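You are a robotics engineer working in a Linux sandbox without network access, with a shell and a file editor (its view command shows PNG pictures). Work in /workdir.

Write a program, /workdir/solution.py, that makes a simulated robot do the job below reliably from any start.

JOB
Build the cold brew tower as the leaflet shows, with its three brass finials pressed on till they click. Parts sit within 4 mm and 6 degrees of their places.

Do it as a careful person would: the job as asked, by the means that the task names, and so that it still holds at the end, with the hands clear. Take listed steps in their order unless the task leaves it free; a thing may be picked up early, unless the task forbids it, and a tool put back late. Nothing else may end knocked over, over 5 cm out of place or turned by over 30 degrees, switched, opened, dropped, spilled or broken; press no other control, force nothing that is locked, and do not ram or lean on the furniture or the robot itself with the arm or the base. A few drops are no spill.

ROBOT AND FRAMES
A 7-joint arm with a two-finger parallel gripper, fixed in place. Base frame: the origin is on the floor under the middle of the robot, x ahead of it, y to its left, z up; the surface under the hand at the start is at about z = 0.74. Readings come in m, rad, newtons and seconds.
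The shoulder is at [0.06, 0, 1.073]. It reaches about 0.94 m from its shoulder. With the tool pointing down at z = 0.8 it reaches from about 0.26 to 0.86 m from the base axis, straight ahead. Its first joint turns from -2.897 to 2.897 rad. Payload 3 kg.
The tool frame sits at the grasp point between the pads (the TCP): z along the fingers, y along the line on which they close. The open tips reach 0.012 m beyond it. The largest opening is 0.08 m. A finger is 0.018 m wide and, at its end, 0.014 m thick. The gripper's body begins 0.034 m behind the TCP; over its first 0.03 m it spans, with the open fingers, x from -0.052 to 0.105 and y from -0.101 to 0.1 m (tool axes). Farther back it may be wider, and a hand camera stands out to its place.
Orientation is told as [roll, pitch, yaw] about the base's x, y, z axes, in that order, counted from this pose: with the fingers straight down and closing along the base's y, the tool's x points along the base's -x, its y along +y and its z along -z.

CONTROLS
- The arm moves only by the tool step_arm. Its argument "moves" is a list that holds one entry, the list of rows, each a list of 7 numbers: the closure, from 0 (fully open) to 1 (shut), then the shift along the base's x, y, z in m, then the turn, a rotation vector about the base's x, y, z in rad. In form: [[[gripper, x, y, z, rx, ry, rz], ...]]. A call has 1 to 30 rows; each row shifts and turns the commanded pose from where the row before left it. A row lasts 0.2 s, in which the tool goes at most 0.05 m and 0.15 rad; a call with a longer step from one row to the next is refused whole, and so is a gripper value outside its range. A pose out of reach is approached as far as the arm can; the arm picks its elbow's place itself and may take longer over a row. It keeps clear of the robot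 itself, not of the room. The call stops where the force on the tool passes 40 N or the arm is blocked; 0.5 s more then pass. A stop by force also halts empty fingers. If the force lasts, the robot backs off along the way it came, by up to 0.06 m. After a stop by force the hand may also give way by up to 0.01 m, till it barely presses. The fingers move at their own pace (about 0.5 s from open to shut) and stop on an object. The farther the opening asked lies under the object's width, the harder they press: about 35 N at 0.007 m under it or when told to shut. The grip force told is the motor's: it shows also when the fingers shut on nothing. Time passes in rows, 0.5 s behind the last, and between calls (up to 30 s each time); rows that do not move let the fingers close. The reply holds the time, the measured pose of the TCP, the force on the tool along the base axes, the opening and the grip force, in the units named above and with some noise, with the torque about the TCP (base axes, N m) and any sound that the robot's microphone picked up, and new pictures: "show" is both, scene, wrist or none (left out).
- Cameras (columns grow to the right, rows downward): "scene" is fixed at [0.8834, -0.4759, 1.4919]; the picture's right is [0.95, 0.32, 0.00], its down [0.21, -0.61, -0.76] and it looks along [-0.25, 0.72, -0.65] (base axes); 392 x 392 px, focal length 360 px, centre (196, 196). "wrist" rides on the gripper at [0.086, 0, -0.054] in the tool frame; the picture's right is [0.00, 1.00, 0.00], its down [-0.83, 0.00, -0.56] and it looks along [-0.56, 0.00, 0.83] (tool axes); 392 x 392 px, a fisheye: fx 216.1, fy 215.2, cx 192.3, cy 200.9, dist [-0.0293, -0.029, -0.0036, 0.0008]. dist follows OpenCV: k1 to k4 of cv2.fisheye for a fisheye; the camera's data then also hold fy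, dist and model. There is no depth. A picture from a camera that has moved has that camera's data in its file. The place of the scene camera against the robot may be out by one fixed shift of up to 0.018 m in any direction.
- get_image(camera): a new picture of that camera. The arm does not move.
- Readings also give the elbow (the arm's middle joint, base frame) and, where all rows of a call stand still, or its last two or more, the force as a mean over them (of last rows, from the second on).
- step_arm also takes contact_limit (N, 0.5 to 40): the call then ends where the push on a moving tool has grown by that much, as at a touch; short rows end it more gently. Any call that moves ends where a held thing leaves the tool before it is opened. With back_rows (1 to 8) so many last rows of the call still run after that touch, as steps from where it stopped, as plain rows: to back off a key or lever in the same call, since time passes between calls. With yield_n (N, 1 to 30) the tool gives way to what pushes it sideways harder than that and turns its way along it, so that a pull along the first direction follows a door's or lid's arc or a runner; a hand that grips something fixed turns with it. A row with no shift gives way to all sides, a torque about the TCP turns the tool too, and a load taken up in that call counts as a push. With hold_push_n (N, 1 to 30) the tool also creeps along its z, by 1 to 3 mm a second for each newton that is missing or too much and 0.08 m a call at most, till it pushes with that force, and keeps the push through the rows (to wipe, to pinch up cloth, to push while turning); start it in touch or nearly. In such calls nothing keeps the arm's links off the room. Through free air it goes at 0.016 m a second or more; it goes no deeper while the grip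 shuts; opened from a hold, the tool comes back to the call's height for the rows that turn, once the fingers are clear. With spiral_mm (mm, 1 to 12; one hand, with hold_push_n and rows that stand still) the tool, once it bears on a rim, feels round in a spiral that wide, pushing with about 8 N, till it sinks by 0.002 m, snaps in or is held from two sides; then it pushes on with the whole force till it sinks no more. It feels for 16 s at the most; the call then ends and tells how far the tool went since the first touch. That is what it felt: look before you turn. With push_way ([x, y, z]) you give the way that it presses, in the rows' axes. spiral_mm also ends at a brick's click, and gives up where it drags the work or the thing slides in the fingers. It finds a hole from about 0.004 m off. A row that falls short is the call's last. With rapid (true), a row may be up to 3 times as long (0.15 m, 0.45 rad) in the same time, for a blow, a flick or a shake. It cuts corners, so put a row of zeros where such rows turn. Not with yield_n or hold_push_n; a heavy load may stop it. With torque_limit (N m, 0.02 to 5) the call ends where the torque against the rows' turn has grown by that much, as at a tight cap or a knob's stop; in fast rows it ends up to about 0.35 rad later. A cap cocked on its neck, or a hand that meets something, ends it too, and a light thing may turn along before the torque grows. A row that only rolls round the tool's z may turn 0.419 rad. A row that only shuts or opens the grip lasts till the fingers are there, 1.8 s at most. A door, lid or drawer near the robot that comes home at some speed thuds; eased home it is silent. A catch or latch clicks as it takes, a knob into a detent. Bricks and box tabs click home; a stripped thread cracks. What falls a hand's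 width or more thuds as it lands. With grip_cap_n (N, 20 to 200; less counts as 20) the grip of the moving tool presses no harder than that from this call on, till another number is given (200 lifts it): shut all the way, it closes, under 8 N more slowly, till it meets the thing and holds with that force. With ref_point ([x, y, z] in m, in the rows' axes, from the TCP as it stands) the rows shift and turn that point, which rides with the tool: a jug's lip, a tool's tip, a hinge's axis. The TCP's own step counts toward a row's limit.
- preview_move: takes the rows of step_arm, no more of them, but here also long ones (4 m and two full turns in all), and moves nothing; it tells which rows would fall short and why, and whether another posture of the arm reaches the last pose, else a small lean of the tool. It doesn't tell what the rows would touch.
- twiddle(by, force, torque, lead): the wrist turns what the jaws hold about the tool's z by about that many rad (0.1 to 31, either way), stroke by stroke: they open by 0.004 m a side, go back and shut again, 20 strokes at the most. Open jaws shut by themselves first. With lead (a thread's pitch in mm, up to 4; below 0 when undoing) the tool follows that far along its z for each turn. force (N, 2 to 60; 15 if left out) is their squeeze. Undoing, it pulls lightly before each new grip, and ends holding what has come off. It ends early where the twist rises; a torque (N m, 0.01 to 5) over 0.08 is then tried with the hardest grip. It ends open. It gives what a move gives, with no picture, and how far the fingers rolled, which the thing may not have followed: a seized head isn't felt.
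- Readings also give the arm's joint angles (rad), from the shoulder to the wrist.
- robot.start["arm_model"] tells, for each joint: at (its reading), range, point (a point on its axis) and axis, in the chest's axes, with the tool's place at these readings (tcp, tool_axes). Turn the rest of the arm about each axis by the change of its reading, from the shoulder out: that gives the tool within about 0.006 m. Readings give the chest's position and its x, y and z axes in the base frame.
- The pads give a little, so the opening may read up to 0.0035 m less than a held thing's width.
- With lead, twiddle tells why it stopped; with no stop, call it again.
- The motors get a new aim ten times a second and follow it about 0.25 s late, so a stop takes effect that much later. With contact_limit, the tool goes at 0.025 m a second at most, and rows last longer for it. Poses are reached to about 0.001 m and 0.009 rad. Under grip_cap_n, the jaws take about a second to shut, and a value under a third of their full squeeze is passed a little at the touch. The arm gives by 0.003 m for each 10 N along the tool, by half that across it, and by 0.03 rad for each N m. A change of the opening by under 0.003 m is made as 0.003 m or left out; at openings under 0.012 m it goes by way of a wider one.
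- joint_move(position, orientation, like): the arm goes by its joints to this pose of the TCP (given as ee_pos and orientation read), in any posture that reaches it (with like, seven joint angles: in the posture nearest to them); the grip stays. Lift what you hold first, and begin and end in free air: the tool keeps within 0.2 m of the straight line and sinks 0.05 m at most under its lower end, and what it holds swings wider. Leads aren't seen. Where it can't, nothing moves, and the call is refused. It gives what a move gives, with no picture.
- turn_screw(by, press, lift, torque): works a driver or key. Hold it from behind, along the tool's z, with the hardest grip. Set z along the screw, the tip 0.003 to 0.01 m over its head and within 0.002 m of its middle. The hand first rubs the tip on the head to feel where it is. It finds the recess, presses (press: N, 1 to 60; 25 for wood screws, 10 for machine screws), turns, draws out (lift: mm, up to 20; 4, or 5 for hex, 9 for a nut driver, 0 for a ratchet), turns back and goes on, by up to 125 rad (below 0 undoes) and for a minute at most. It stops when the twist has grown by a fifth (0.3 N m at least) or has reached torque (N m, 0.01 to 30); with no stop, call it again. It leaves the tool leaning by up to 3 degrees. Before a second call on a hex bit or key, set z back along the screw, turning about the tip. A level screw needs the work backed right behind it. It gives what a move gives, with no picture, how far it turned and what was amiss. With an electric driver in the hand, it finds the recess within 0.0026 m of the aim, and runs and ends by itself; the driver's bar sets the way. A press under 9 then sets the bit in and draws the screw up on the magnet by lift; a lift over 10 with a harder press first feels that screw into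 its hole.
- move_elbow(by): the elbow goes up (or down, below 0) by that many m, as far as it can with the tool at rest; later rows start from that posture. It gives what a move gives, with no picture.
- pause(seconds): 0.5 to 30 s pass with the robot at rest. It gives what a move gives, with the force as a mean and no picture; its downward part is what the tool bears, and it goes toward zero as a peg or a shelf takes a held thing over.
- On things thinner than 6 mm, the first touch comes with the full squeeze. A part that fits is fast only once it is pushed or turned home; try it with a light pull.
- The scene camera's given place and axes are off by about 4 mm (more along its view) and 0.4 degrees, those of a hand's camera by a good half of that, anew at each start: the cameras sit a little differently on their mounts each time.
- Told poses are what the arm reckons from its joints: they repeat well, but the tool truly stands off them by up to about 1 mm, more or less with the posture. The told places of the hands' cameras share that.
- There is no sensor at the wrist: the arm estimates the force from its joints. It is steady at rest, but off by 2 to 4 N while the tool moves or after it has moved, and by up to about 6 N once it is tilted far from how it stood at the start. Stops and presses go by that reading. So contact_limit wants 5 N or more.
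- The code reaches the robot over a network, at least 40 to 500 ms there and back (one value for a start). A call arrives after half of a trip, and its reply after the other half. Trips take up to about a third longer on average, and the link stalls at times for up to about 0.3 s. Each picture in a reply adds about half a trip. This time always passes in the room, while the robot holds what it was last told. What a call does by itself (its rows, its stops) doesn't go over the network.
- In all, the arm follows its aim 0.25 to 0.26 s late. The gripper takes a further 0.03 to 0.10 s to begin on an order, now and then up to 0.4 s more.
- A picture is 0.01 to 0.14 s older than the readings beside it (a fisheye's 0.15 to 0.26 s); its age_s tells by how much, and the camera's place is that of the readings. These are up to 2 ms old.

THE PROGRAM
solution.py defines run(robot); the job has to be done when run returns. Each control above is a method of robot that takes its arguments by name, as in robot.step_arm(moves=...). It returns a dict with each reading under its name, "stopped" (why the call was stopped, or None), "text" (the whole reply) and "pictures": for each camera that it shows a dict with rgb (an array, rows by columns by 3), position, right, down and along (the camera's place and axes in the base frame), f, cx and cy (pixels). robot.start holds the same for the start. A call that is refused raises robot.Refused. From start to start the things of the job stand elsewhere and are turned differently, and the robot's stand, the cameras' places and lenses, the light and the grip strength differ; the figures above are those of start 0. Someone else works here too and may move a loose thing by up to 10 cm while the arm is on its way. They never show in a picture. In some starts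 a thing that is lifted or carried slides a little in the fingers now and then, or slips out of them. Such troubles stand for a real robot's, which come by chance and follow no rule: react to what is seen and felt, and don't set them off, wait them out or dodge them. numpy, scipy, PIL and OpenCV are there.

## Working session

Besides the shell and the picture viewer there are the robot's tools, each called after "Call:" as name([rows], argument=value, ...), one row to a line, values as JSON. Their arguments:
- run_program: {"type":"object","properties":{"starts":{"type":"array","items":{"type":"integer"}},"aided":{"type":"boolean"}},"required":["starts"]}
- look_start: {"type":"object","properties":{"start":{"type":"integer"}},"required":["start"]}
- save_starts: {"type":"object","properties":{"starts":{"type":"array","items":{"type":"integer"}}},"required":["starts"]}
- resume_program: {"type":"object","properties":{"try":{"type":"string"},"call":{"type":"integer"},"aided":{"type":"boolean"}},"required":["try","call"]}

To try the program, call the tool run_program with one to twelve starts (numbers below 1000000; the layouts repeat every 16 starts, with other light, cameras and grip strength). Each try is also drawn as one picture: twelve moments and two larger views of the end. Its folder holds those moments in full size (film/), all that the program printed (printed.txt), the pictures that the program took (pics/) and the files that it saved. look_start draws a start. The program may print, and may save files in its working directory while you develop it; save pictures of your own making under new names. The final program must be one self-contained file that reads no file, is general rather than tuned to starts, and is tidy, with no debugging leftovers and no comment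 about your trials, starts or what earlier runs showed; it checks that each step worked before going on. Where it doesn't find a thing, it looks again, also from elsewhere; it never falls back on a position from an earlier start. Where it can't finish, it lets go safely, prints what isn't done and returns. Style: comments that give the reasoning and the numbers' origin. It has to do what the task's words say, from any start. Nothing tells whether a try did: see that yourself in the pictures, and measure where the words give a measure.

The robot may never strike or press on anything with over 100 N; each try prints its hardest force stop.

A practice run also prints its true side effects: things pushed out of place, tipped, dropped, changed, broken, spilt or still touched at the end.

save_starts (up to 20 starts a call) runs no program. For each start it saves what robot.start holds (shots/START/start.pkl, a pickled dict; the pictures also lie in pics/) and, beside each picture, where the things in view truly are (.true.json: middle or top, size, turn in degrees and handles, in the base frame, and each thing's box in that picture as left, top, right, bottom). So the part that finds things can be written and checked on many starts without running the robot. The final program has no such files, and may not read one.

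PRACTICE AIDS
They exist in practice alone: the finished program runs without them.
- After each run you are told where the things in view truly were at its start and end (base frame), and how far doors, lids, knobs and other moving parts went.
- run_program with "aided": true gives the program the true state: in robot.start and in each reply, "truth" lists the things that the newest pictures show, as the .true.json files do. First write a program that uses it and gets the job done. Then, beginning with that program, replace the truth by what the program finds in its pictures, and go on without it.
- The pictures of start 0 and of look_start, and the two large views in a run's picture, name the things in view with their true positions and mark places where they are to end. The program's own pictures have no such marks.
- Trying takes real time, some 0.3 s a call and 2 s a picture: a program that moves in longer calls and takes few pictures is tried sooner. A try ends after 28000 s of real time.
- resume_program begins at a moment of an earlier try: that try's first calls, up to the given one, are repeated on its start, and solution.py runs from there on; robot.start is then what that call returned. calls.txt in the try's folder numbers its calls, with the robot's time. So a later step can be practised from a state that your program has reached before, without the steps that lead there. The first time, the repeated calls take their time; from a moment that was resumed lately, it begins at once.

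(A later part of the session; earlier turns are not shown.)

```bash
cd /workdir && cat src/a_shapes.py
```

```text
"""Build the cold brew tower in the order of the leaflet.

The wrist camera maps the table and is calibrated on the round base.  Every
part then goes through the same cycle: look, grip, measure it in the hand,
measure its seat, lower it under a force guard, check the depth, let go and
look again.  A part that has been moved or has slipped out of the fingers is
sought and taken anew; one that the hand could not get at in its turn is set
aside first.  Lengths are in metres, angles in radians, all in the base frame.
"""
from dataclasses import dataclass, replace
from functools import cached_property
from itertools import chain, product

import cv2
import numpy as np
from scipy.optimize import least_squares
from scipy.spatial.transform import Rotation

TABLE = 0.74                             # height of the table top
SHOULDER = np.array([0.06, 0.0, 1.073])
UP = np.array([0.0, 0.0, 1.0])
THIRDS = np.arange(3) * 2 * np.pi / 3    # the tower has three-fold symmetry


class Trouble(Exception):
    """A step did not work; the text says what was seen or felt."""


# A picture that shows too little can also leave a fit with nothing to work on.
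FAULTS = (Trouble, ValueError, IndexError, cv2.error)


def turn(yaw=0.0, pitch=0.0):
    """Rotation by pitch about y, then by yaw about z."""
    c, s, cp, sp = np.cos(yaw), np.sin(yaw), np.cos(pitch), np.sin(pitch)
    return np.array([[c * cp, -s, c * sp], [s * cp, c, s * sp], [-sp, 0, cp]])


def heading(angle):
    angle = np.asarray(angle, float)
    return np.stack([np.cos(angle), np.sin(angle), 0 * angle], -1)


def wrap(angle, period=2 * np.pi):
    return (angle + period / 2) % period - period / 2


def polar(point):
    """Distance and azimuth of a point from the shoulder's upright axis."""
    dx, dy = point[0] - SHOULDER[0], point[1] - SHOULDER[1]
    return np.hypot(dx, dy), np.arctan2(dy, dx)


def apart(a, b):
    return np.hypot(a[0] - b[0], a[1] - b[1])


# --------------------------------------------------------------------------
# The kit.  Sizes are measured from close wrist pictures of each part and from
# the jaws' opening on it.  A part's frame has its origin under its middle.
# --------------------------------------------------------------------------

SPACING = 0.0015    # between outline points: about 3 px at working distance
PITCH = 0.068       # radius of the circle on which the three posts stand
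PIN = 0.0049        # radius of pins, tenons and the valve needle
POST = 0.0094       # radius of a post's wooden body


def ring(r, z, x=0.0, y=0.0):
    """Points and tangents of a level circle."""
    angles = np.linspace(0, 2 * np.pi, int(np.clip(2 * np.pi * r / SPACING, 16, 140)), False)
    return heading(angles) * r + [x, y, z], heading(angles + np.pi / 2)


def segment(a, b):
    """Points and tangents of a straight edge."""
    a, b = np.array(a, float), np.array(b, float)
    length = np.linalg.norm(b - a)
    count = int(np.clip(length / SPACING, 3, 40))
    along = (np.arange(count)[:, None] + 0.5) / count
    return a + along * (b - a), np.tile((b - a) / length, (count, 1))


@dataclass
class Shape:
    """What a kind of part looks like, what room it takes and how it is held."""
    height: float
    solid: list          # upright cylinders (x, y, r, bottom, top)
    edges: list = ()     # sharp edges, as (points, tangents)
    walls: list = ()     # cylinders (x, y, r, bottom, top) seen by their sides
    domes: list = ()     # half balls (x, y, r, z of the middle)
    width: float = 0.0   # between the pads
    tips: float = 0.0    # height of the fingertips over the part's foot
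    clear: bool = False  # glass hides nothing behind it
    lies: tuple = ()     # the leans at which it can lie on its side; flat parts do not
    fallen: object = None    # the shape that it then shows, if that is another

    @property
    def overlap(self):
        """How far the fingers reach down it, and so how far it can slide and still be held."""
        return self.height - self.tips

    @property
    def radius(self):
        return max(np.hypot(x, y) + r for x, y, r, _, _ in self.solid)

    def outline(self, eye):
        """Points and tangents of all edges and silhouettes seen from eye."""
        curves = list(self.edges)
        for x, y, r, bottom, top in self.walls:
            toward = np.arctan2(eye[1] - y, eye[0] - x)
            if apart(eye, (x, y)) > 1.3 * r:
                aside = np.arccos(r / apart(eye, (x, y)))
                for side in heading([toward - aside, toward + aside]) * r + [x, y, 0]:
                    curves.append(segment(side + bottom * UP, side + top * UP))
        for x, y, r, z in self.domes:
            sight = eye - [x, y, z]
            distance = np.linalg.norm(sight)
            axes = np.linalg.svd(sight[None])[2][[1, 2, 0]]
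            points, tangents = ring(r * np.sqrt(1 - (r / distance) ** 2), 0)
            points = points @ axes + sight * (r / distance) ** 2
            upper = points[:, 2] > 0
            curves.append((points[upper] + [x, y, z], tangents[upper] @ axes))
        return np.vstack([c[0] for c in curves]), np.vstack([c[1] for c in curves])


def post_shape(tenon, sleeve, shoulder, top):
    """A wooden body with a tenon or a brass sleeve below and a chamfered pin on top.
    It is held by the top 18 mm of its wood, which keeps the palm over the pin."""
    walls = [(0, 0, POST, tenon, shoulder), (0, 0, PIN, shoulder, top - 0.0015)]
    rings = {(POST, tenon), (POST, sleeve), (POST, shoulder), (PIN, shoulder), (PIN, top - 0.0015), (0.0034, top)}
    if tenon:
        walls.append((0, 0, PIN, 0.001, tenon))
        rings.add((PIN, 0.001))
    return Shape(top, walls + [(0, 0, 0.0034, 0, top)], [ring(*size) for size in sorted(rings)], walls,
                 width=2 * POST, tips=shoulder - 0.018, lies=(np.pi / 2,))


def lid_shape(r, hole):
    """A flange of 9 mm on a plug; the fingertips stay just over the flange's edge."""
    flange = (0, 0, r, 0.007, 0.016)
    edges = [ring(r, 0.016), ring(r, 0.007), ring(hole, 0.016), ring(r - 0.004, 0), ring(hole, 0)]
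    return Shape(0.016, [flange, (0, 0, r - 0.004, 0, 0.007)], edges, [flange], width=2 * r, tips=0.0075)


def glass_shape(r, height, band, foot):
    """A glass with walls of 3 mm and a coloured band, maybe on a narrower foot, onto
    which it can tip when it lies.  Seen through both walls it is all but opaque.
    The fingers reach 38 mm down it, of the 46 that they stand out from the palm."""
    body, under = (0, 0, r, foot, height), [(0, 0, 0.022, 0, foot)] * (foot > 0)
    edges = [ring(r, band - 0.0022), ring(r, band + 0.0022), ring(r, height), ring(r - 0.003, height)]
    glass = Shape(height, [body, *under], edges, [body], width=2 * r, tips=max(height - 0.038, foot + 0.005),
                  clear=True, lies=(np.pi / 2, *(np.arctan2(foot, r - 0.022) for _ in under)))
    bottoms = [ring(radius, bottom) for _, _, radius, bottom, _ in glass.solid]
    return replace(glass, fallen=replace(glass, edges=glass.edges + bottoms, walls=glass.solid, clear=False))


def filter_shape():
    """A disc with a stem.  The disc's lower edge is lost in its shadow unless it
    lies, which it does on the disc's rim and the stem's end."""
    shape = Shape(0.080, [(0, 0, 0.0185, 0, 0.0048), (0, 0, 0.004, 0, 0.080)],
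                  [ring(0.0185, 0.0048), ring(0.004, 0.0048), ring(0.0038, 0.080)], [(0, 0, 0.004, 0.005, 0.079)],
                  width=0.008, tips=0.056, lies=(1.76,))
    return replace(shape, fallen=replace(shape, edges=shape.edges + [ring(0.0185, 0)]))


def shelf_shape():
    """A ring with three arms 30 mm wide, each with a hole for a pin."""
    top, outer, half = 0.012, 0.0405, 0.015
    edges, solid = [ring(0.0235, top)], [(0, 0, outer, 0, top)]
    rim, rim_tangents = ring(outer, top)
    bare = np.abs(wrap(np.arctan2(rim[:, 1], rim[:, 0]), THIRDS[1])) > 0.45
    edges.append((rim[bare], rim_tangents[bare]))
    for way, across in zip(heading(THIRDS), heading(THIRDS + np.pi / 2)):
        end, end_tangents = ring(half, top, *way[:2] * (PITCH - 0.0006))
        beyond = end @ way > PITCH
        edges += [ring(0.006, top, *way[:2] * PITCH), (end[beyond], end_tangents[beyond])]
        for side in (-half * across + top * UP, half * across + top * UP):
            edges.append(segment(side + outer * way, side + PITCH * way))
        solid += [(*way[:2] * r, half, 0, top) for r in (0.043, 0.055, PITCH)]
    return Shape(top, solid, edges, width=2 * half, tips=0.002)


def rack_shape():
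    """A board of 200 by 100 by 24 mm, filled with ever smaller cylinders."""
    corners = np.array([[x * 0.1, y * 0.05, 0.024] for x, y in ((1, 1), (-1, 1), (-1, -1), (1, -1))])
    grids = ((0.051, np.linspace(-0.05, 0.05, 5), (0,)),
             (0.026, (-0.075, 0.075), (-0.025, 0, 0.025)),
             (0.011, (-0.091, 0.091), (-0.041, 0.041)))
    return Shape(0.024, [(x, y, r, 0, 0.024) for r, xs, ys in grids for x in xs for y in ys],
                 [segment(corners[i - 1], corners[i]) for i in range(4)])


# Places in the rack's frame: walnut posts and needle in one row at 50 mm,
# beech posts in a second row between them.  z is each part's foot.
RACK_PLACES = ([("walnut post", (x, 0.025, 0.008)) for x in (0.025, -0.025, -0.075)]
               + [("beech post", (x, -0.025, 0.024)) for x in (0.05, 0.0, -0.05)]
               + [("needle", (0.075, 0.025, 0.006))])

SHAPES = {
    "base": Shape(0.026, [(0, 0, 0.09, 0.004, 0.026)],
                  [ring(0.09, 0.026), ring(0.09, 0.004), ring(0.03, 0.026)]
                  + [ring(0.0052, 0.026, *way[:2] * PITCH) for way in heading(THIRDS)]),
    "rack": rack_shape(),
    "walnut post": post_shape(0.016, 0.016, 0.136, 0.162),
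    "beech post": post_shape(0.0, 0.015, 0.100, 0.122),
    "needle": Shape(0.105, [(0, 0, PIN, 0.0023, 0.104), (0, 0, 0.003, 0, 0.105)],
                    [ring(0.0039, 0.105), ring(PIN, 0.0023)], [(0, 0, PIN, 0.0023, 0.104)],
                    width=2 * PIN, tips=0.075, lies=(np.pi / 2,)),
    "coaster": Shape(0.016, [(0, 0, 0.0289, 0, 0.016)],
                     [ring(0.0289, 0.016), ring(0.026, 0.016), ring(0.0289, 0.0013)],
                     [(0, 0, 0.0289, 0.001, 0.016)], width=0.058, tips=0.006),
    "carafe": glass_shape(0.025, 0.072, 0.058, 0.0),
    "grounds glass": glass_shape(0.027, 0.056, 0.046, 0.02),
    "water glass": glass_shape(0.029, 0.075, 0.065, 0.02),
    "white lid": lid_shape(0.025, 0.0079),
    "red lid": lid_shape(0.027, 0.0064),
    "blue lid": lid_shape(0.029, 0.0064),
    "filter": filter_shape(),
    "finial": Shape(0.024, [(0, 0, 0.0098, 0, 0.012), (0, 0, 0.0067, 0, 0.0205), (0, 0, 0.002, 0, 0.023)],
                    [ring(0.0098, 0.0013)], [(0, 0, 0.0098, 0.001, 0.012)], [(0, 0, 0.0095, 0.0138)],
                    width=0.0196, tips=0.002, lies=(np.pi / 2,)),
    "shelf": shelf_shape(),
    "leaflet": Shape(0.26, [(0, 0, 0, 0, 0)]),
}
PERIODS = {"base": THIRDS[1], "shelf": THIRDS[1], "rack": np.pi, "leaflet": 2 * np.pi}    # all else is round


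@dataclass(eq=False)
class Part:
    """One thing on the table and where it is believed to be."""
    kind: str
    at: np.ndarray
    axes: np.ndarray
    built: bool = False     # it is a part of the tower
    racked: bool = False    # it stands in the rack
    shape: Shape = None

    def __post_init__(self):
        self.shape = self.shape or SHAPES[self.kind]

    @property
    def yaw(self):
        return np.arctan2(-self.axes[0, 1], self.axes[1, 1])

    @property
    def lean(self):
        return np.arccos(np.clip(self.axes[2, 2], -1, 1))

    @property
    def lying(self):
        return self.lean > 0.3    # more than any seat lets a part lean

    @property
    def looks(self):
        return self.lying and self.shape.fallen or self.shape

    @property
    def middle(self):
        return self.point([0, 0, self.shape.height / 2])

    @property
    def lowest(self):
        _, _, r, bottom, top = np.array(self.shape.solid, float).T
        return self.at[2] + (np.minimum(bottom * self.axes[2, 2], top * self.axes[2, 2]) - r * np.sin(self.lean)).min()

    def point(self, local):
        return self.at + np.asarray(local, float) @ self.axes.T

    def cylinders(self):
        """The room it takes, as upright cylinders (x, y, r, bottom, top) in the base frame."""
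        if self.lying:    # a row of them along its axis
            row = np.array([(x, y, z, r) for x, y, r, bottom, top in self.shape.solid
                            for z in np.linspace(bottom, top, 2 + int((top - bottom) / max(r, 0.008)))])
            middles, radii = self.point(row[:, :3]), row[:, 3]
            return np.c_[middles[:, :2], radii, middles[:, 2] - radii, middles[:, 2] + radii]
        solid = np.array(self.shape.solid, float)
        middles = self.point(np.c_[solid[:, :2], solid[:, 3:].mean(1)])
        half = (solid[:, 4] - solid[:, 3]) / 2
        return np.c_[middles[:, :2], solid[:, 2], middles[:, 2] - half, middles[:, 2] + half]


def resting(kind, middle, yaw=0.0, lean=0.0, floor=TABLE):
    """A part that rests on a level floor, with its top leaning toward yaw."""
    part = Part(kind, np.zeros(3), turn(yaw, lean))
    part.at = np.r_[middle[:2] - part.middle[:2], floor - (part.lowest if lean else 0)]
    return part


def cylinders_of(parts):
    return np.vstack([part.cylinders() for part in parts] + [np.zeros((0, 5))])


def distance_to(points, cylinders):
    """From each point to the nearest of the cylinders, as seen from above."""
    x, y, r, _, _ = cylinders.T
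    return (np.hypot(points[:, :1] - x, points[:, 1:2] - y) - r).min(1)


def as_one(group):
    """Upright parts that move together, as one part in the place of the first."""
    first, whole = group[0], Shape(0.0, [], [], [], [])
    for part in (part for part in group if not part.shape.clear):
        at, axes = (part.at - first.at) @ first.axes, first.axes.T @ part.axes
        whole.edges += [(at + points @ axes.T, tangents @ axes.T) for points, tangents in part.shape.edges]
        for all_of_them, own in ((whole.solid, part.shape.solid), (whole.walls, part.shape.walls)):
            all_of_them += [(*(at + axes @ [x, y, 0])[:2], r, at[2] + bottom, at[2] + top)
                            for x, y, r, bottom, top in own]
    whole.height = max(cylinder[4] for cylinder in whole.solid)
    return replace(first, shape=whole)
```

```bash
cd /workdir && awk '/=== needle/,/=== blue lid/' runs/044_start230/notes.txt | cut -c1-200 | grep -v "rated\|miss" | head -130
```

```text
 1194 === needle (call 508)
 1194 plan needle r 0.75 twist 0.00 pitch 0.00 lower 0.00
 1201   locate needle        sup 0.79 d [-1.1  0.2 -0. ] [0. 0. 0.]
 1202   locate needle        sup 0.85 d [ 0.1  0.1 -0.1] [0. 0. 0.]
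 1208 gripped needle 0.0094 27.2 servo 0.5
 1208   ref    needle        sup 0.63 d [0.4 0.4 0.4] [-0.  0.  0.]
 1210   !! DROP needle 5 [0.417 0.597 0.84 ] thud 0.0
 1214   !! the held thing left the tool {} [ 0.93  0.57  0.12  1.58 -0.08  0.99  0.11]
PRINT needle: the needle slipped out of the fingers
 1219 again needle [0.359 0.58  0.745] lean 1.57 sup 0.66
 1224 elbow 0.0295 0.0066 [-0.06  -0.015  0.065  0.002 -0.024  0.003  0.013] [ 0.396 -0.304  0.   ] None
 1232 again close needle [0.36  0.579 0.745] lean 1.57 yaw 0.31 sup 0.74 T post [0.443, 0.385, 0.831] 0
 1232   locate needle        sup 0.63 d [0.  0.  0.1] [-0.  0. -3.]
 1232   locate needle        sup 0.48 d [ 0.1 -0.3  0. ] [-0.  0.  7.]
 1232 plan needle r 0.62 twist -0.75 pitch -1.31 lower 0.00
 1242   locate needle        sup 0.39 d [ 0.3 -1.1  0. ] [ 0. -0. 16.]
 1246   locate needle        sup 0.51 d [0.3 0.9 0. ] [-0.  0. -7.]
 1249 gripped needle 0.0085 27.3 servo 1.0
 1249   ref    needle        sup 0.23 d [ 0.1 -0.2  0.1] [ 0. -0. -0.]
 1266 elbow 0.0364 0.0026 [-0.028 -0.036  0.035  0.009 -0.008 -0.005  0.01 ] [-0.261  0.071 -0.14 ] None
 1272   hand   needle        sup 0.00 d [22.5  0.5  8.9] [   0. -170.   -0.] pts [10, 10, 8, 4, 21]
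 1272 SLID needle hand [-14.508   0.393  19.341] [10, 10, 8, 4, 21]
 1272   hover  water glass   sup 0.59 d [-1.8 -0.2 -0.6] [0. 0. 0.]
 1278 down  [-0.039  0.292 27.093] [0.1, 0.7, 1.1]
 1279   hand   needle        sup 0.00 d [-0.   0.1 -0. ] [0. 0. 0.] pts [7, 28, 6, 0, 14]
 1279   hover  water glass   sup 0.49 d [ 2.1 -0.2 -0.2] [0. 0. 0.]
 1281 down stopped in row 3:  [ 0.858 -0.586 21.554] [1.7, 0.8, 1.2]
 1282   hand   needle        sup 0.00 d [ 0.  -0.2  0. ] [0. 0. 0.] pts [8, 22, 4, -1, 10]
 1282   !! peck needle 21.5719
 1284   hand   needle        sup 0.00 d [ 0. -0. -0.] [0. 0. 0.] pts [7, 24, 5, -1, 10]
 1284   hover  water glass   sup 0.50 d [ 0.4 -0.3  0. ] [0. 0. 0.]
 1287 down stopped in row 4:  [ 1.105 -0.687 21.717] [0.4, 0.5, -0.1]
 1288   hand   needle        sup 0.00 d [-0.   0.1  0. ] [0. 0. 0.] pts [4, 24, 4, 7, 7]
 1288   !! peck needle 21.7175
 1290   hand   needle        sup 0.00 d [-0. -0.  0.] [0. 0. 0.] pts [9, 24, 8, 1, 9]
 1290   hover  water glass   sup 0.48 d [-0.3 -0.1 -0.1] [0. 0. 0.]
 1292 down stopped in row 4:  [-0.993  1.232 22.152] [0.3, 2.3, 1.2]
 1293   hand   needle        sup 0.00 d [ 0.   0.1 -0. ] [0. 0. 0.] pts [9, 24, 6, 2, 10]
 1293   !! peck needle 22.1515
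 1295   hand   needle        sup 0.00 d [ 0. -0. -0.] [0. 0. 0.] pts [9, 27, 8, 7, 11]
 1295   hover  water glass   sup 0.47 d [-0.2  0.4  0.1] [0. 0. 0.]
 1302 down stopped in row 10: [ 3.332 -1.761 11.259] [3.5, -0.5, 3.2]
 1305   !! pushed [ 3.547 -2.152 10.234] [4.9, 0.5, 8.3]
 1306   hand   needle        sup 0.00 d [-0.  0. -0.] [0. 0. 0.] pts [2, 19, 0, 5, 9]
 1306   !! peck needle 10.1337
 1309   hand   needle        sup 0.00 d [ 0.  -0.2 -0. ] [0. 0. 0.] pts [8, 23, 6, 3, 15]
 1309   hover  water glass   sup 0.52 d [ 1.8 -0.7 -0.1] [0. 0. 0.]
 1311 down stopped in row 5:  [-1.829  1.877 21.594] [0.4, 0.8, 2.7]
 1312   hand   needle        sup 0.00 d [-0.   0.3  0. ] [0. 0. 0.] pts [5, 23, 3, -1, 10]
 1312   !! peck needle 21.5145
 1315   hand   needle        sup 0.00 d [-0.  -0.4 -0. ] [0. 0. 0.] pts [11, 28, 8, 2, 13]
 1315   hover  water glass   sup 0.51 d [ 0.5  0.  -0.1] [0. 0. 0.]
 1320 down stopped in row 6:  [ 5.386 -4.681 15.013] [0.3, 1.2, -0.2]
 1322   !! pushed [ 4.972 -4.268  7.512] [1.5, 0.2, 6.6]
 1323   hand   needle        sup 0.00 d [ 0. -0.  0.] [0. 0. 0.] pts [10, 18, 7, 1, 6]
 1323   !! peck needle 7.3123
 1327   hand   needle        sup 0.00 d [-0.   0.1 -0. ] [0. 0. 0.] pts [6, 23, 8, 3, 13]
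 1327   hover  water glass   sup 0.46 d [ 0.5 -0.2 -0.1] [0. 0. 0.]
 1329 down stopped in row 6:  [-3.293  2.72  21.552] [0.1, 1.0, 3.7]
 1330   hand   needle        sup 0.00 d [-0.   0.2 -0. ] [0. 0. 0.] pts [6, 23, 1, 6, 12]
 1330   !! peck needle 21.5517
 1332   hand   needle        sup 0.00 d [0. 0. 0.] [0. 0. 0.] pts [8, 28, 8, 15, 16]
 1332   hover  water glass   sup 0.50 d [ 0.  -0.1 -0.1] [0. 0. 0.]
 1342 down stopped in row 6:  [ 6.416 -6.45  16.614] [1.9, 2.0, 1.7]
 1344   !! pushed [ 6.938 -5.927 14.114] [2.9, 0.4, 7.8]
 1345   hand   needle        sup 0.00 d [-0.   0.1  0. ] [0. 0. 0.] pts [6, 19, 5, 2, 8]
 1345   !! peck needle 13.9736
 1349   hand   needle        sup 0.00 d [ 0.  -0.1 -0. ] [0. 0. 0.] pts [6, 24, 6, -3, 12]
 1349   hover  water glass   sup 0.49 d [0.4 0.1 0.1] [0. 0. 0.]
 1351 down stopped in row 5:  [ 0.031  0.199 20.453] [-1.7, -0.8, 2.0]
 1352   hand   needle        sup 0.00 d [-0.   0.2  0. ] [0. 0. 0.] pts [6, 24, 3, 10, 6]
 1352   !! peck needle 20.2344
 1355   hand   needle        sup 0.00 d [-0.  -0.6  0. ] [0. 0. 0.] pts [6, 26, 7, 1, 8]
 1355   hover  water glass   sup 0.49 d [ 0.  -0.2 -0.1] [0. 0. 0.]
 1362 down stopped in row 11: [ 2.392 -0.835 10.394] [0.7, 0.8, 2.1]
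 1364   !! pushed [ 2.356 -1.344  9.213] [2.9, 0.3, 9.3]
 1365   hand   needle        sup 0.00 d [ 0.  -0.7  0. ] [0. 0. 0.] pts [8, 16, 8, 2, 10]
 1365   !! peck needle 9.1156
 1369   hand   needle        sup 0.00 d [-0.   0.8  0. ] [0. 0. 0.] pts [9, 25, 9, 4, 14]
 1369   hover  water glass   sup 0.47 d [-0.2  0.1 -0. ] [0. 0. 0.]
 1375 down stopped in row 11: [ 0.706 -0.773  9.896] [3.1, -0.5, 2.1]
 1377   !! pushed [ 0.634 -1.46   7.754] [5.3, -2.1, 9.7]
 1378   hand   needle        sup 0.00 d [ 0.  -0.7  0. ] [0. 0. 0.] pts [8, 12, 6, 1, 8]
 1378   !! peck needle 7.6564
 1382   hand   needle        sup 0.00 d [-0.   0.5  0. ] [0. 0. 0.] pts [10, 27, 10, 9, 14]
 1382   hover  water glass   sup 0.50 d [ 0.1 -0.1 -0. ] [0. 0. 0.]
 1389 down stopped in row 6:  [ 0.68   0.278 14.673] [0.5, 1.3, 1.0]
 1391   !! pushed [ 1.625  0.101 12.652] [3.0, -0.8, 6.9]
 1392   hand   needle        sup 0.00 d [0.  0.2 0. ] [0. 0. 0.] pts [4, 18, 1, 2, 11]
 1392   !! peck needle 12.1525
 1396   hand   needle        sup 0.00 d [0.  0.1 0. ] [0. 0. 0.] pts [6, 27, 8, 21, 13]
 1396   hover  water glass   sup 0.47 d [-0.3  0.1 -0. ] [0. 0. 0.]
 1400 down stopped in row 7:  [ 0.163 -1.196 14.052] [2.0, 1.7, -0.2]
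 1402   !! pushed [ 0.777 -1.162  6.755] [2.2, 0.7, 5.9]
 1403   hand   needle        sup 0.00 d [-0.  -0.4  0. ] [0. 0. 0.] pts [11, 16, 9, 7, 7]
 1403   !! peck needle 6.3573
 1407   hand   needle        sup 0.00 d [0.  0.5 0. ] [0. 0. 0.] pts [8, 26, 5, 5, 14]
 1407   hover  water glass   sup 0.47 d [-1.1 -1.5 -0. ] [0. 0. 0.]
 1418 down stopped in row 5:  [ 1.138  0.766 17.515] [1.3, 0.7, 2.3]
 1419   hand   needle        sup 0.00 d [-0.  -0.3 -0. ] [0. 0. 0.] pts [10, 17, 9, 6, 9]
 1419   !! peck needle 18.1552
 1422   hand   needle        sup 0.00 d [0.  0.5 0. ] [0. 0. 0.] pts [5, 24, 8, 2, 9]
 1422   hover  water glass   sup 0.53 d [-0.1  0.1 -0.1] [0. 0. 0.]
 1424 down stopped in row 4:  [-1.596  1.351 18.417] [0.2, 2.3, 1.8]
 1425   hand   needle        sup 0.00 d [ 0. -0. -0.] [0. 0. 0.] pts [4, 21, 3, 0, 15]
 1425   !! peck needle 18.4169
 1427   hand   needle        sup 0.00 d [ 0.  -0.4  0. ] [0. 0. 0.] pts [8, 23, 8, 5, 13]
 1427   hover  water glass   sup 0.52 d [ 0.1 -0.  -0.2] [0. 0. 0.]
 1431 down stopped in row 6:  [ 2.191 -1.729 16.433] [2.5, 1.0, 2.0]
 1434   !! pushed [ 2.278 -1.481  9.295] [2.3, -1.1, 4.5]
 1434   hand   needle        sup 0.00 d [ 0.  -0.2  0. ] [0. 0. 0.] pts [12, 17, 9, 3, 10]
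 1434   !! peck needle 9.0949
 1437   hand   needle        sup 0.00 d [-0.   0.3 -0. ] [0. 0. 0.] pts [6, 18, 7, 2, 10]
 1437   hover  water glass   sup 0.48 d [0.9 0.  0.2] [0. 0. 0.]
 1441 down stopped in row 4:  [-0.992 -0.804 17.457] [1.6, 1.3, 0.7]
 1442   hand   needle        sup 0.00 d [0.  0.1 0. ] [0. 0. 0.] pts [5, 19, 4, 0, 10]
 1442   !! peck needle 17.6582
 1445   hand   needle        sup 0.00 d [-0.   0.3 -0. ] [0. 0. 0.] pts [6, 21, 6, 1, 10]
 1445   hover  water glass   sup 0.50 d [ 0.1  0.2 -0. ] [0. 0. 0.]
 1456 down stopped in row 5:  [ 2.782  0.152 16.711] [0.5, 1.8, 0.6]
 1459   !! pushed [ 2.821 -0.101  8.911] [2.5, 1.7, 5.1]
 1460   hand   needle        sup 0.00 d [-0. -1.  0.] [0. 0. 0.] pts [11, 13, 9, 3, 5]
 1460   !! peck needle 8.8132
 1463   hand   needle        sup 0.00 d [ 0.   0.3 -0. ] [0. 0. 0.] pts [7, 19, 8, 0, 10]
 1463   hover  water glass   sup 0.51 d [ 0.5 -0.1  0.1] [0. 0. 0.]
 1468 down stopped in row 5:  [ 0.693 -2.457 16.572] [2.4, -0.1, 1.4]
 1471   !! pushed [ 0.591 -1.773 10.853] [2.6, 0.3, 5.6]
 1472   hand   needle        sup 0.00 d [-0.   0.3 -0. ] [0. 0. 0.] pts [1, 12, -3, -1, 3]
 1472   !! peck needle 9.9521
 1474   hand   needle        sup 0.00 d [-0. -0.  0.] [0. 0. 0.] pts [5, 20, 9, 4, 11]
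```

```bash
cd /workdir && cat src/f_plan.py
```

```text
# --------------------------------------------------------------------------
# The leaflet, and which part to take how.
# --------------------------------------------------------------------------

@dataclass
class Step:
    """One part to be set down.  Its gates are the heights of its foot over the
    seat at which it has to be lined up before it goes lower."""
    name: str
    kind: str
    hosts: tuple           # names of the parts that it sits on
    spot: tuple            # where its foot goes, in a host's frame
    gates: tuple
    caged: bool = False    # the hand has to reach down between the walnut posts
    guide: str = None      # a part to aim by where the host itself shows badly
    threads: str = None    # a rod that goes through its hole at the first gate
    place: Part = None     # the seat, if that is not on the tower

    def seat(self, tower):
        """The part as it is to rest; a shelf takes its turn from its three posts."""
        if self.place:
            return self.place
        points = np.array([tower[name].point(self.spot) for name in self.hosts])
        middle, yaw = points.mean(0), tower["base"].yaw
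        if len(points) == 3:
            yaw += np.mean(wrap(np.arctan2(*(points - middle)[:, 1::-1].T) - yaw, THIRDS[1]))
        return Part(self.kind, middle, turn(yaw), built=True)


def setting_down(place):
    """The step that sets a part on the table, or back into the rack."""
    return Step(f"{place.kind}, set aside", place.kind, (), (), (0.02 * place.racked,), place=place)


def leaflet_steps():
    """The leaflet's pictures 2 to 13.  Heights follow from the parts' sizes; the
    first gate of a caged part is where the hand's body passes the pins."""
    walnut, beech = (tuple(f"{wood} post {n}" for n in (1, 2, 3)) for wood in ("walnut", "beech"))
    return [*(Step(name, "walnut post", ("base",), (*way[:2] * PITCH, 0.010), (0.016,))
              for name, way in zip(walnut, heading(THIRDS))),
            Step("coaster", "coaster", ("base",), (0, 0, 0.022), (0.097, 0.004), caged=True),
            Step("carafe", "carafe", ("coaster",), (0, 0, 0.012), (0.057, 0.004), caged=True),
            Step("white lid", "white lid", ("carafe",), (0, 0, 0.066), (0.018, 0.006), caged=True),
            Step("lower shelf", "shelf", walnut, (0, 0, 0.136), (0.026,)),
            Step("grounds glass", "grounds glass", ("lower shelf",), (0, 0, -0.008), (0.020,)),
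            Step("filter", "filter", ("grounds glass",), (0, 0, 0.005), (0.051, 0.017)),
            Step("red lid", "red lid", ("grounds glass",), (0, 0, 0.050), (0.035, 0.006), threads="filter"),
            *(Step(name, "beech post", (under,), (0, 0, 0.148), (0.014,), guide="lower shelf")
              for name, under in zip(beech, walnut)),
            Step("upper shelf", "shelf", beech, (0, 0, 0.100), (0.022,)),
            *(Step(f"finial {n}", "finial", (under,), (0, 0, 0.112), (0.010,), guide="upper shelf")
              for n, under in enumerate(beech, 1)),
            Step("water glass", "water glass", ("upper shelf",), (0, 0, -0.008), (0.020,)),
            Step("needle", "needle", ("water glass",), (0, 0, 0.005), (0.070, 0.015)),
            Step("blue lid", "blue lid", ("water glass",), (0, 0, 0.069), (0.041, 0.006), threads="needle")]


PITCHES = np.radians([0, 10, -10, 18, -18, 26, -26, 34, -34, 42, -42, 50, -50])
# Over a lying part, and round a lying glass; with more, hand or finger meets the table.
SLANTS = np.radians([0, 15, -15, 30, -30, 40, -40, 48, 56, 64])
ROLLS = (0.0, 0.2, -0.2, 0.38, -0.38)
STEEP = np.radians(22)    # with more tilt than this the camera sees the seat badly
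HOVER = 0.012             # a part is looked at this far over each gate
SHOVE_RISE = 0.08         # before and after a shove the fingertips stand over the tallest loose part
# These have a broad, flat foot and room for a tilted hand beside them.  If one
# falls over, it is stood on the table and taken anew, which is more exact.
STANDING_UP = ("beech post", "filter", "carafe", "grounds glass", "water glass")
TIPPY = ("walnut post", "needle")    # too slim a foot to be stood on the table


def loose(kind, parts):
    return [part for part in parts if part.kind == kind and not part.built]


def without(parts, *some):
    return [part for part in parts if part not in some]


def is_at(part, seat, within):
    """Whether a loose part stands at its seat on the tower."""
    return seat.built and np.linalg.norm(part.at - seat.at) < within and not part.lying


def lift_for(part):
    """From the grip up to where the fingertips are over the part, and a part from
    the rack is out of its hole even if it has slid."""
    return part.shape.width + 0.02 if part.lying else part.shape.overlap + 0.012 + 0.022 * part.racked


def grips_for(part, step):
    """All grips by which the part could be brought to the step's seat."""
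    if part.lying and part.kind in STANDING_UP and not step.place:
        return []
    if part.lying:
        rolls = ROLLS if part.shape.clear else (0.0,)
        lowers = np.arange(0, part.shape.tips - 0.0015, 0.025 + 0.02 * part.shape.clear)
        return [Grip(part.kind, slant + lean, lower=lower, roll=roll)
                for roll, lower, slant, lean in product(rolls, lowers, SLANTS, (-part.lean, part.lean))]
    if step.caged:
        return [Grip(part.kind, 0.0, behind=0.003)]
    return [Grip(part.kind, pitch, arm) for pitch in PITCHES for arm in ((0, np.pi) if part.kind == "shelf" else (0,))]


class Planner:
    """Chooses parts, grips and spots.  Merits and costs count in metres of
    clearance, up to AMPLE, so a cost of 0.004 gives away a third of that."""

    def __init__(self, room, steps):
        self.room, self.steps = room, steps

    def best_pose(self, grip, part, cylinders, rise, near=0.0):
        """The tool's pose on the part with the most room, and its merit."""
        balls, best = hand_balls(grip.opening), (-np.inf, None)
        # On the tower and beside a lying part, the fingertips are meant to come
        # close over what the part rests on, so the room is judged from higher up.
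        spare = 0.008 * part.built + 0.003 * part.lying
        for pose in sorted(grip.poses(part), key=lambda pose: abs(pose.twist - near)):
            cost = 0.0004 * abs(pose.twist - near)
            if AMPLE - cost <= best[0]:
                break
            room = self.room.shaft(pose.moved(spare * UP), rise, balls, cylinders)
            if room >= TIGHT and min(room, AMPLE) - cost > best[0]:
                best = min(room, AMPLE) - cost, pose
        return best

    def seat_pose(self, grip, step, seat, cylinders, near=0.0):
        if step.caged:
            # The hand fits only with its camera in a gap and its back to a post,
            # turned by 0.03 in favour of its thicker end.
            poses = [grip.pose(seat, yaw) for yaw in seat.yaw + THIRDS + 0.03]
            return AMPLE, min((pose for pose in poses if pose.possible()), key=lambda pose: abs(pose.twist - 0.3))
        return self.best_pose(replace(grip, roll=0.0), seat, cylinders, step.gates[0] + HOVER, near)

    def plan(self, candidates, parts, step, seat, margin=0.0):
        """The best part, grip and pose to take one of the candidates with, such
        that the same grip also serves at the seat.  None if there is none."""
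        best = (-np.inf, None)
        for part in candidates:
            cylinders = cylinders_of(without(parts, part)) + [0, 0, margin, 0, margin]
            for grip in grips_for(part, step):
                # Upright grips hold best, and a shelf is best held under the camera.  A near
                # part goes first, and so does a post out of the rack, before it is knocked about.
                cost = (0.008 * abs(abs(grip.pitch) - seat.lean) + 0.015 * abs(grip.roll) + 0.001 * grip.arm
                        + 0.05 * grip.lower + (0.03 if part.racked else 0.008 * apart(part.at, seat.at)))
                if AMPLE - cost <= best[0]:
                    continue
                if is_at(part, seat, 0.01):
                    merit, pose = self.seat_pose(grip, step, replace(seat, at=part.at), cylinders)
                else:
                    merit, pose = self.best_pose(grip, part, cylinders, lift_for(part))
                if merit - cost > best[0]:
                    merit = min(merit, self.seat_pose(grip, step, seat, cylinders)[0])
                if merit - cost > best[0]:
                    best = merit - cost, (part, grip, pose)
        return best[1]

    def lifting(self, part, parts):
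        """The grips that can at least lift the part from among the others."""
        cylinders = cylinders_of(without(parts, part))
        return (grip for grip in grips_for(part, setting_down(part))
                if self.best_pose(grip, part, cylinders, lift_for(part))[1])

    def foreseen(self, tower):
        """The tower as it will stand in the end."""
        tower = dict(tower)
        for step in self.steps:
            if step.name not in tower:
                tower[step.name] = step.seat(tower)
        return tower

    def ease(self, point, cylinders):
        """How easy it is to get at a point: tall things and a long reach hinder."""
        x, y, r, _, top = cylinders.T
        gaps = np.hypot(point[0] - x, point[1] - y) - r - 0.5 * (top - TABLE)
        border = min(self.room.from_edge(point[None])[0], self.room.from_leaflet(point[None])[0])
        return min(gaps.min(), border - 0.08, 0.06) - max(abs(polar(point)[0] - 0.55) - 0.15, 0)

    def shifts(self, part, cylinders):
        """Ways and lengths by which the part can slide to an easier place, best first."""
        own = part.cylinders()
        at_its_height = (cylinders[:, 3] < own[:, 4].max()) & (cylinders[:, 4] > part.lowest + 0.002)
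        x, y, r, _, _ = cylinders[at_its_height].T[:, :, None]

        def gap(shift):
            return (np.hypot(own[:, 0] + shift[0] - x, own[:, 1] + shift[1] - y) - own[:, 2] - r).min(initial=0.004)

        gains = [(self.ease(part.middle + length * way, cylinders) - self.ease(part.middle, cylinders), way, length)
                 for way in heading(np.arange(24) * np.pi / 12) for length in (0.03, 0.06, 0.1)
                 if all(gap(along * way) > gap(0 * way) - 0.002 for along in np.arange(0.01, length + 0.01, 0.01))]
        return [shift for gain, *shift in sorted(gains, key=lambda gain: -gain[0]) if gain > 0.004]

    def shoving(self, part, parts):
        """For a part that no grip can take: the poses from which and to which the
        shut fingertips push it to an easier place.  If its middle is out of their
        reach, a lying part is swung round by one end.  None if there are none."""
        others, own = cylinders_of(without(parts, part)), part.cylinders()
        for share, (way, length) in product((0, 0.35, -0.35) if part.lying else (0,), self.shifts(part, others)):
            if share and abs(way @ part.axes[:, 2]) > 0.5:    # the fingers would slide along it
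                continue
            touch = (part.middle + share * part.shape.height * part.axes[:, 2])[:2]
            along, aside = ((own[:, :2] - touch) @ [way[:2], [way[1], -way[0]]]).T
            rear = (own[:, 2] - along)[np.abs(aside) < own[:, 2] + 0.009].max() + 0.009    # half a fingertip
            for pitch, twist in product((0, -0.35, 0.5, 0.8, 1.05), sorted(np.arange(-4, 9) * np.pi / 8, key=abs)):
                pose = facing(np.r_[touch, part.lowest + 0.003 + tips_under_pads(pitch)] - rear * way, twist, pitch)
                pose = pose.moved(-0.003 * pose.axes[:, 2])
                # Fingers that hang far over the part would jam it against the table.
                if pitch * heading(pose.yaw) @ way <= 0.55 and (stroke := self.stroke(pose, way, length, own, others)):
                    return stroke
        return None

    def stroke(self, touch, way, length, own, others):
        """The ends of a push that meets the part (own) at the pose touch; None if the
        hand cannot come down behind it, or would brush the others."""
        balls, end = hand_balls(0.0), touch.moved(length * way)
        if self.room.shaft(end, SHOVE_RISE, balls, others) < 0.002:
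            return None
        for back in np.arange(0.006, 0.05, 0.006):
            start = touch.moved(-back * way)
            if self.room.shaft(start, SHOVE_RISE, balls, own) > 0.003:
                clear = all(self.room.shaft(start.moved(along * way), SHOVE_RISE * (along == 0), balls, others) > 0.002
                            for along in np.arange(0, back + length, 0.01))
                return (start, end) if clear else None
        return None

    def free_spots(self, part, cylinders, size):
        """The roomiest spots within easy reach, near ones first, 4 cm apart."""
        cells = self.room.cells[::10, ::10].reshape(-1, 3)
        border = np.minimum(self.room.from_edge(cells) - 0.02, self.room.from_leaflet(cells))
        room = np.minimum(distance_to(cells, cylinders), border) - size
        reach = np.hypot(*(cells - SHOULDER)[:, :2].T)
        merit = np.minimum(room, 0.07) - 0.03 * np.hypot(*(cells - part.at)[:, :2].T)
        usable, spots = np.flatnonzero((room > 0.015) & (reach > 0.38) & (reach < 0.74)), []
        for cell in cells[usable[np.argsort(-merit[usable])]]:
            if len(spots) < 25 and all(apart(cell, spot) > 0.039 for spot in spots):
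                spots.append(cell)
        return spots

    def parking(self, part, parts, tower):
        """The step that moves the part to a spot where it is easy to take when the
        tower stands; a lying part that cannot be stood up is laid down there.
        None if it cannot be moved."""
        now = cylinders_of(without(parts, part))
        later = np.vstack([now, cylinders_of(self.foreseen(tower).values())])
        grips = {replace(grip, roll=0.0) for grip in self.lifting(part, parts)}
        fallen = cylinders_of(other for other in without(parts, part) if other.lying)
        kept_free = np.vstack([later, fallen + [0, 0, 0.1, 0, 0]])    # these will need room for a tilted hand
        stands = part.kind in STANDING_UP or not (part.lying or part.kind in TIPPY)
        leans = [0.0] * stands + list(part.shape.lies[:1]) * bool(part.lying or not stands)
        for lean in leans if grips else ():
            size = part.shape.height / 2 if lean else part.shape.radius
            turns = np.arange(4) * (np.pi / 2 if lean else np.pi / 6) if lean or part.kind == "shelf" else (0.0,)
            for cell in self.free_spots(part, kept_free, size):
                for spot in (resting(part.kind, cell, polar(cell)[1] + np.pi + angle, lean) for angle in turns):
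                    easy = Grip(part.kind, 0.82 - lean if lean else 0.0)
                    if (self.best_pose(easy, spot, later, 0.06)[0] > 0.008
                            and any(self.best_pose(grip, spot, now, 0.04)[0] > 0.005 for grip in grips)):
                        return setting_down(spot)
        return None

    def clearing(self, parts, tower, parked):
        """A loose part that should be moved now, with the step for that: one that
        could not be taken at its turn, because it has fallen over, is too far for
        an upright grip, behind the tower or hemmed in; or else what hems it in."""
        seats, then = self.foreseen(tower), list(parts)
        for step in (step for step in self.steps if step.name not in tower):
            candidates, seat = loose(step.kind, then), seats[step.name]
            movable = [part for part in then if not (part.built or part.kind == "rack" or part in parked)]
            plan = self.plan(candidates, then, step, seat, margin=0.002)
            if plan is None:
                suspects = chain((part for part in candidates if not part.racked),
                                 self.blockers(candidates, movable, then, parts, step, seat))
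            else:
                suspects = [plan[0]] if abs(plan[1].pitch) > STEEP and not (plan[0].lying or plan[0].racked) else []
            for part in suspects:
                if part in movable and (parking := self.parking(part, parts, tower)):
                    return part, parking
            then = without(then, *(plan or candidates)[:1]) + [seat]
        return None

    def blockers(self, candidates, movable, then, now, step, seat):
        """The fewest neighbours that have to go so that a candidate can be taken at
        its turn, or at least be lifted, then or now, or pushed.  The rack is emptied last."""
        for part in candidates:
            near = sorted(without(movable, part), key=lambda other: apart(other.middle, part.middle))[:7]
            for frees in (lambda gone: self.plan([part], without(then, *gone), step, seat),
                          lambda gone: any(self.lifting(part, without(then, *gone))),
                          lambda gone: any(self.lifting(part, without(now, *gone))),
                          lambda gone: not part.racked and self.shoving(part, without(now, *gone))):
                if frees(near):
                    for other in sorted(near[::-1], key=lambda other: not other.racked):
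                        if frees(without(near, other)):
                            near.remove(other)
                    yield from near
                    return
```

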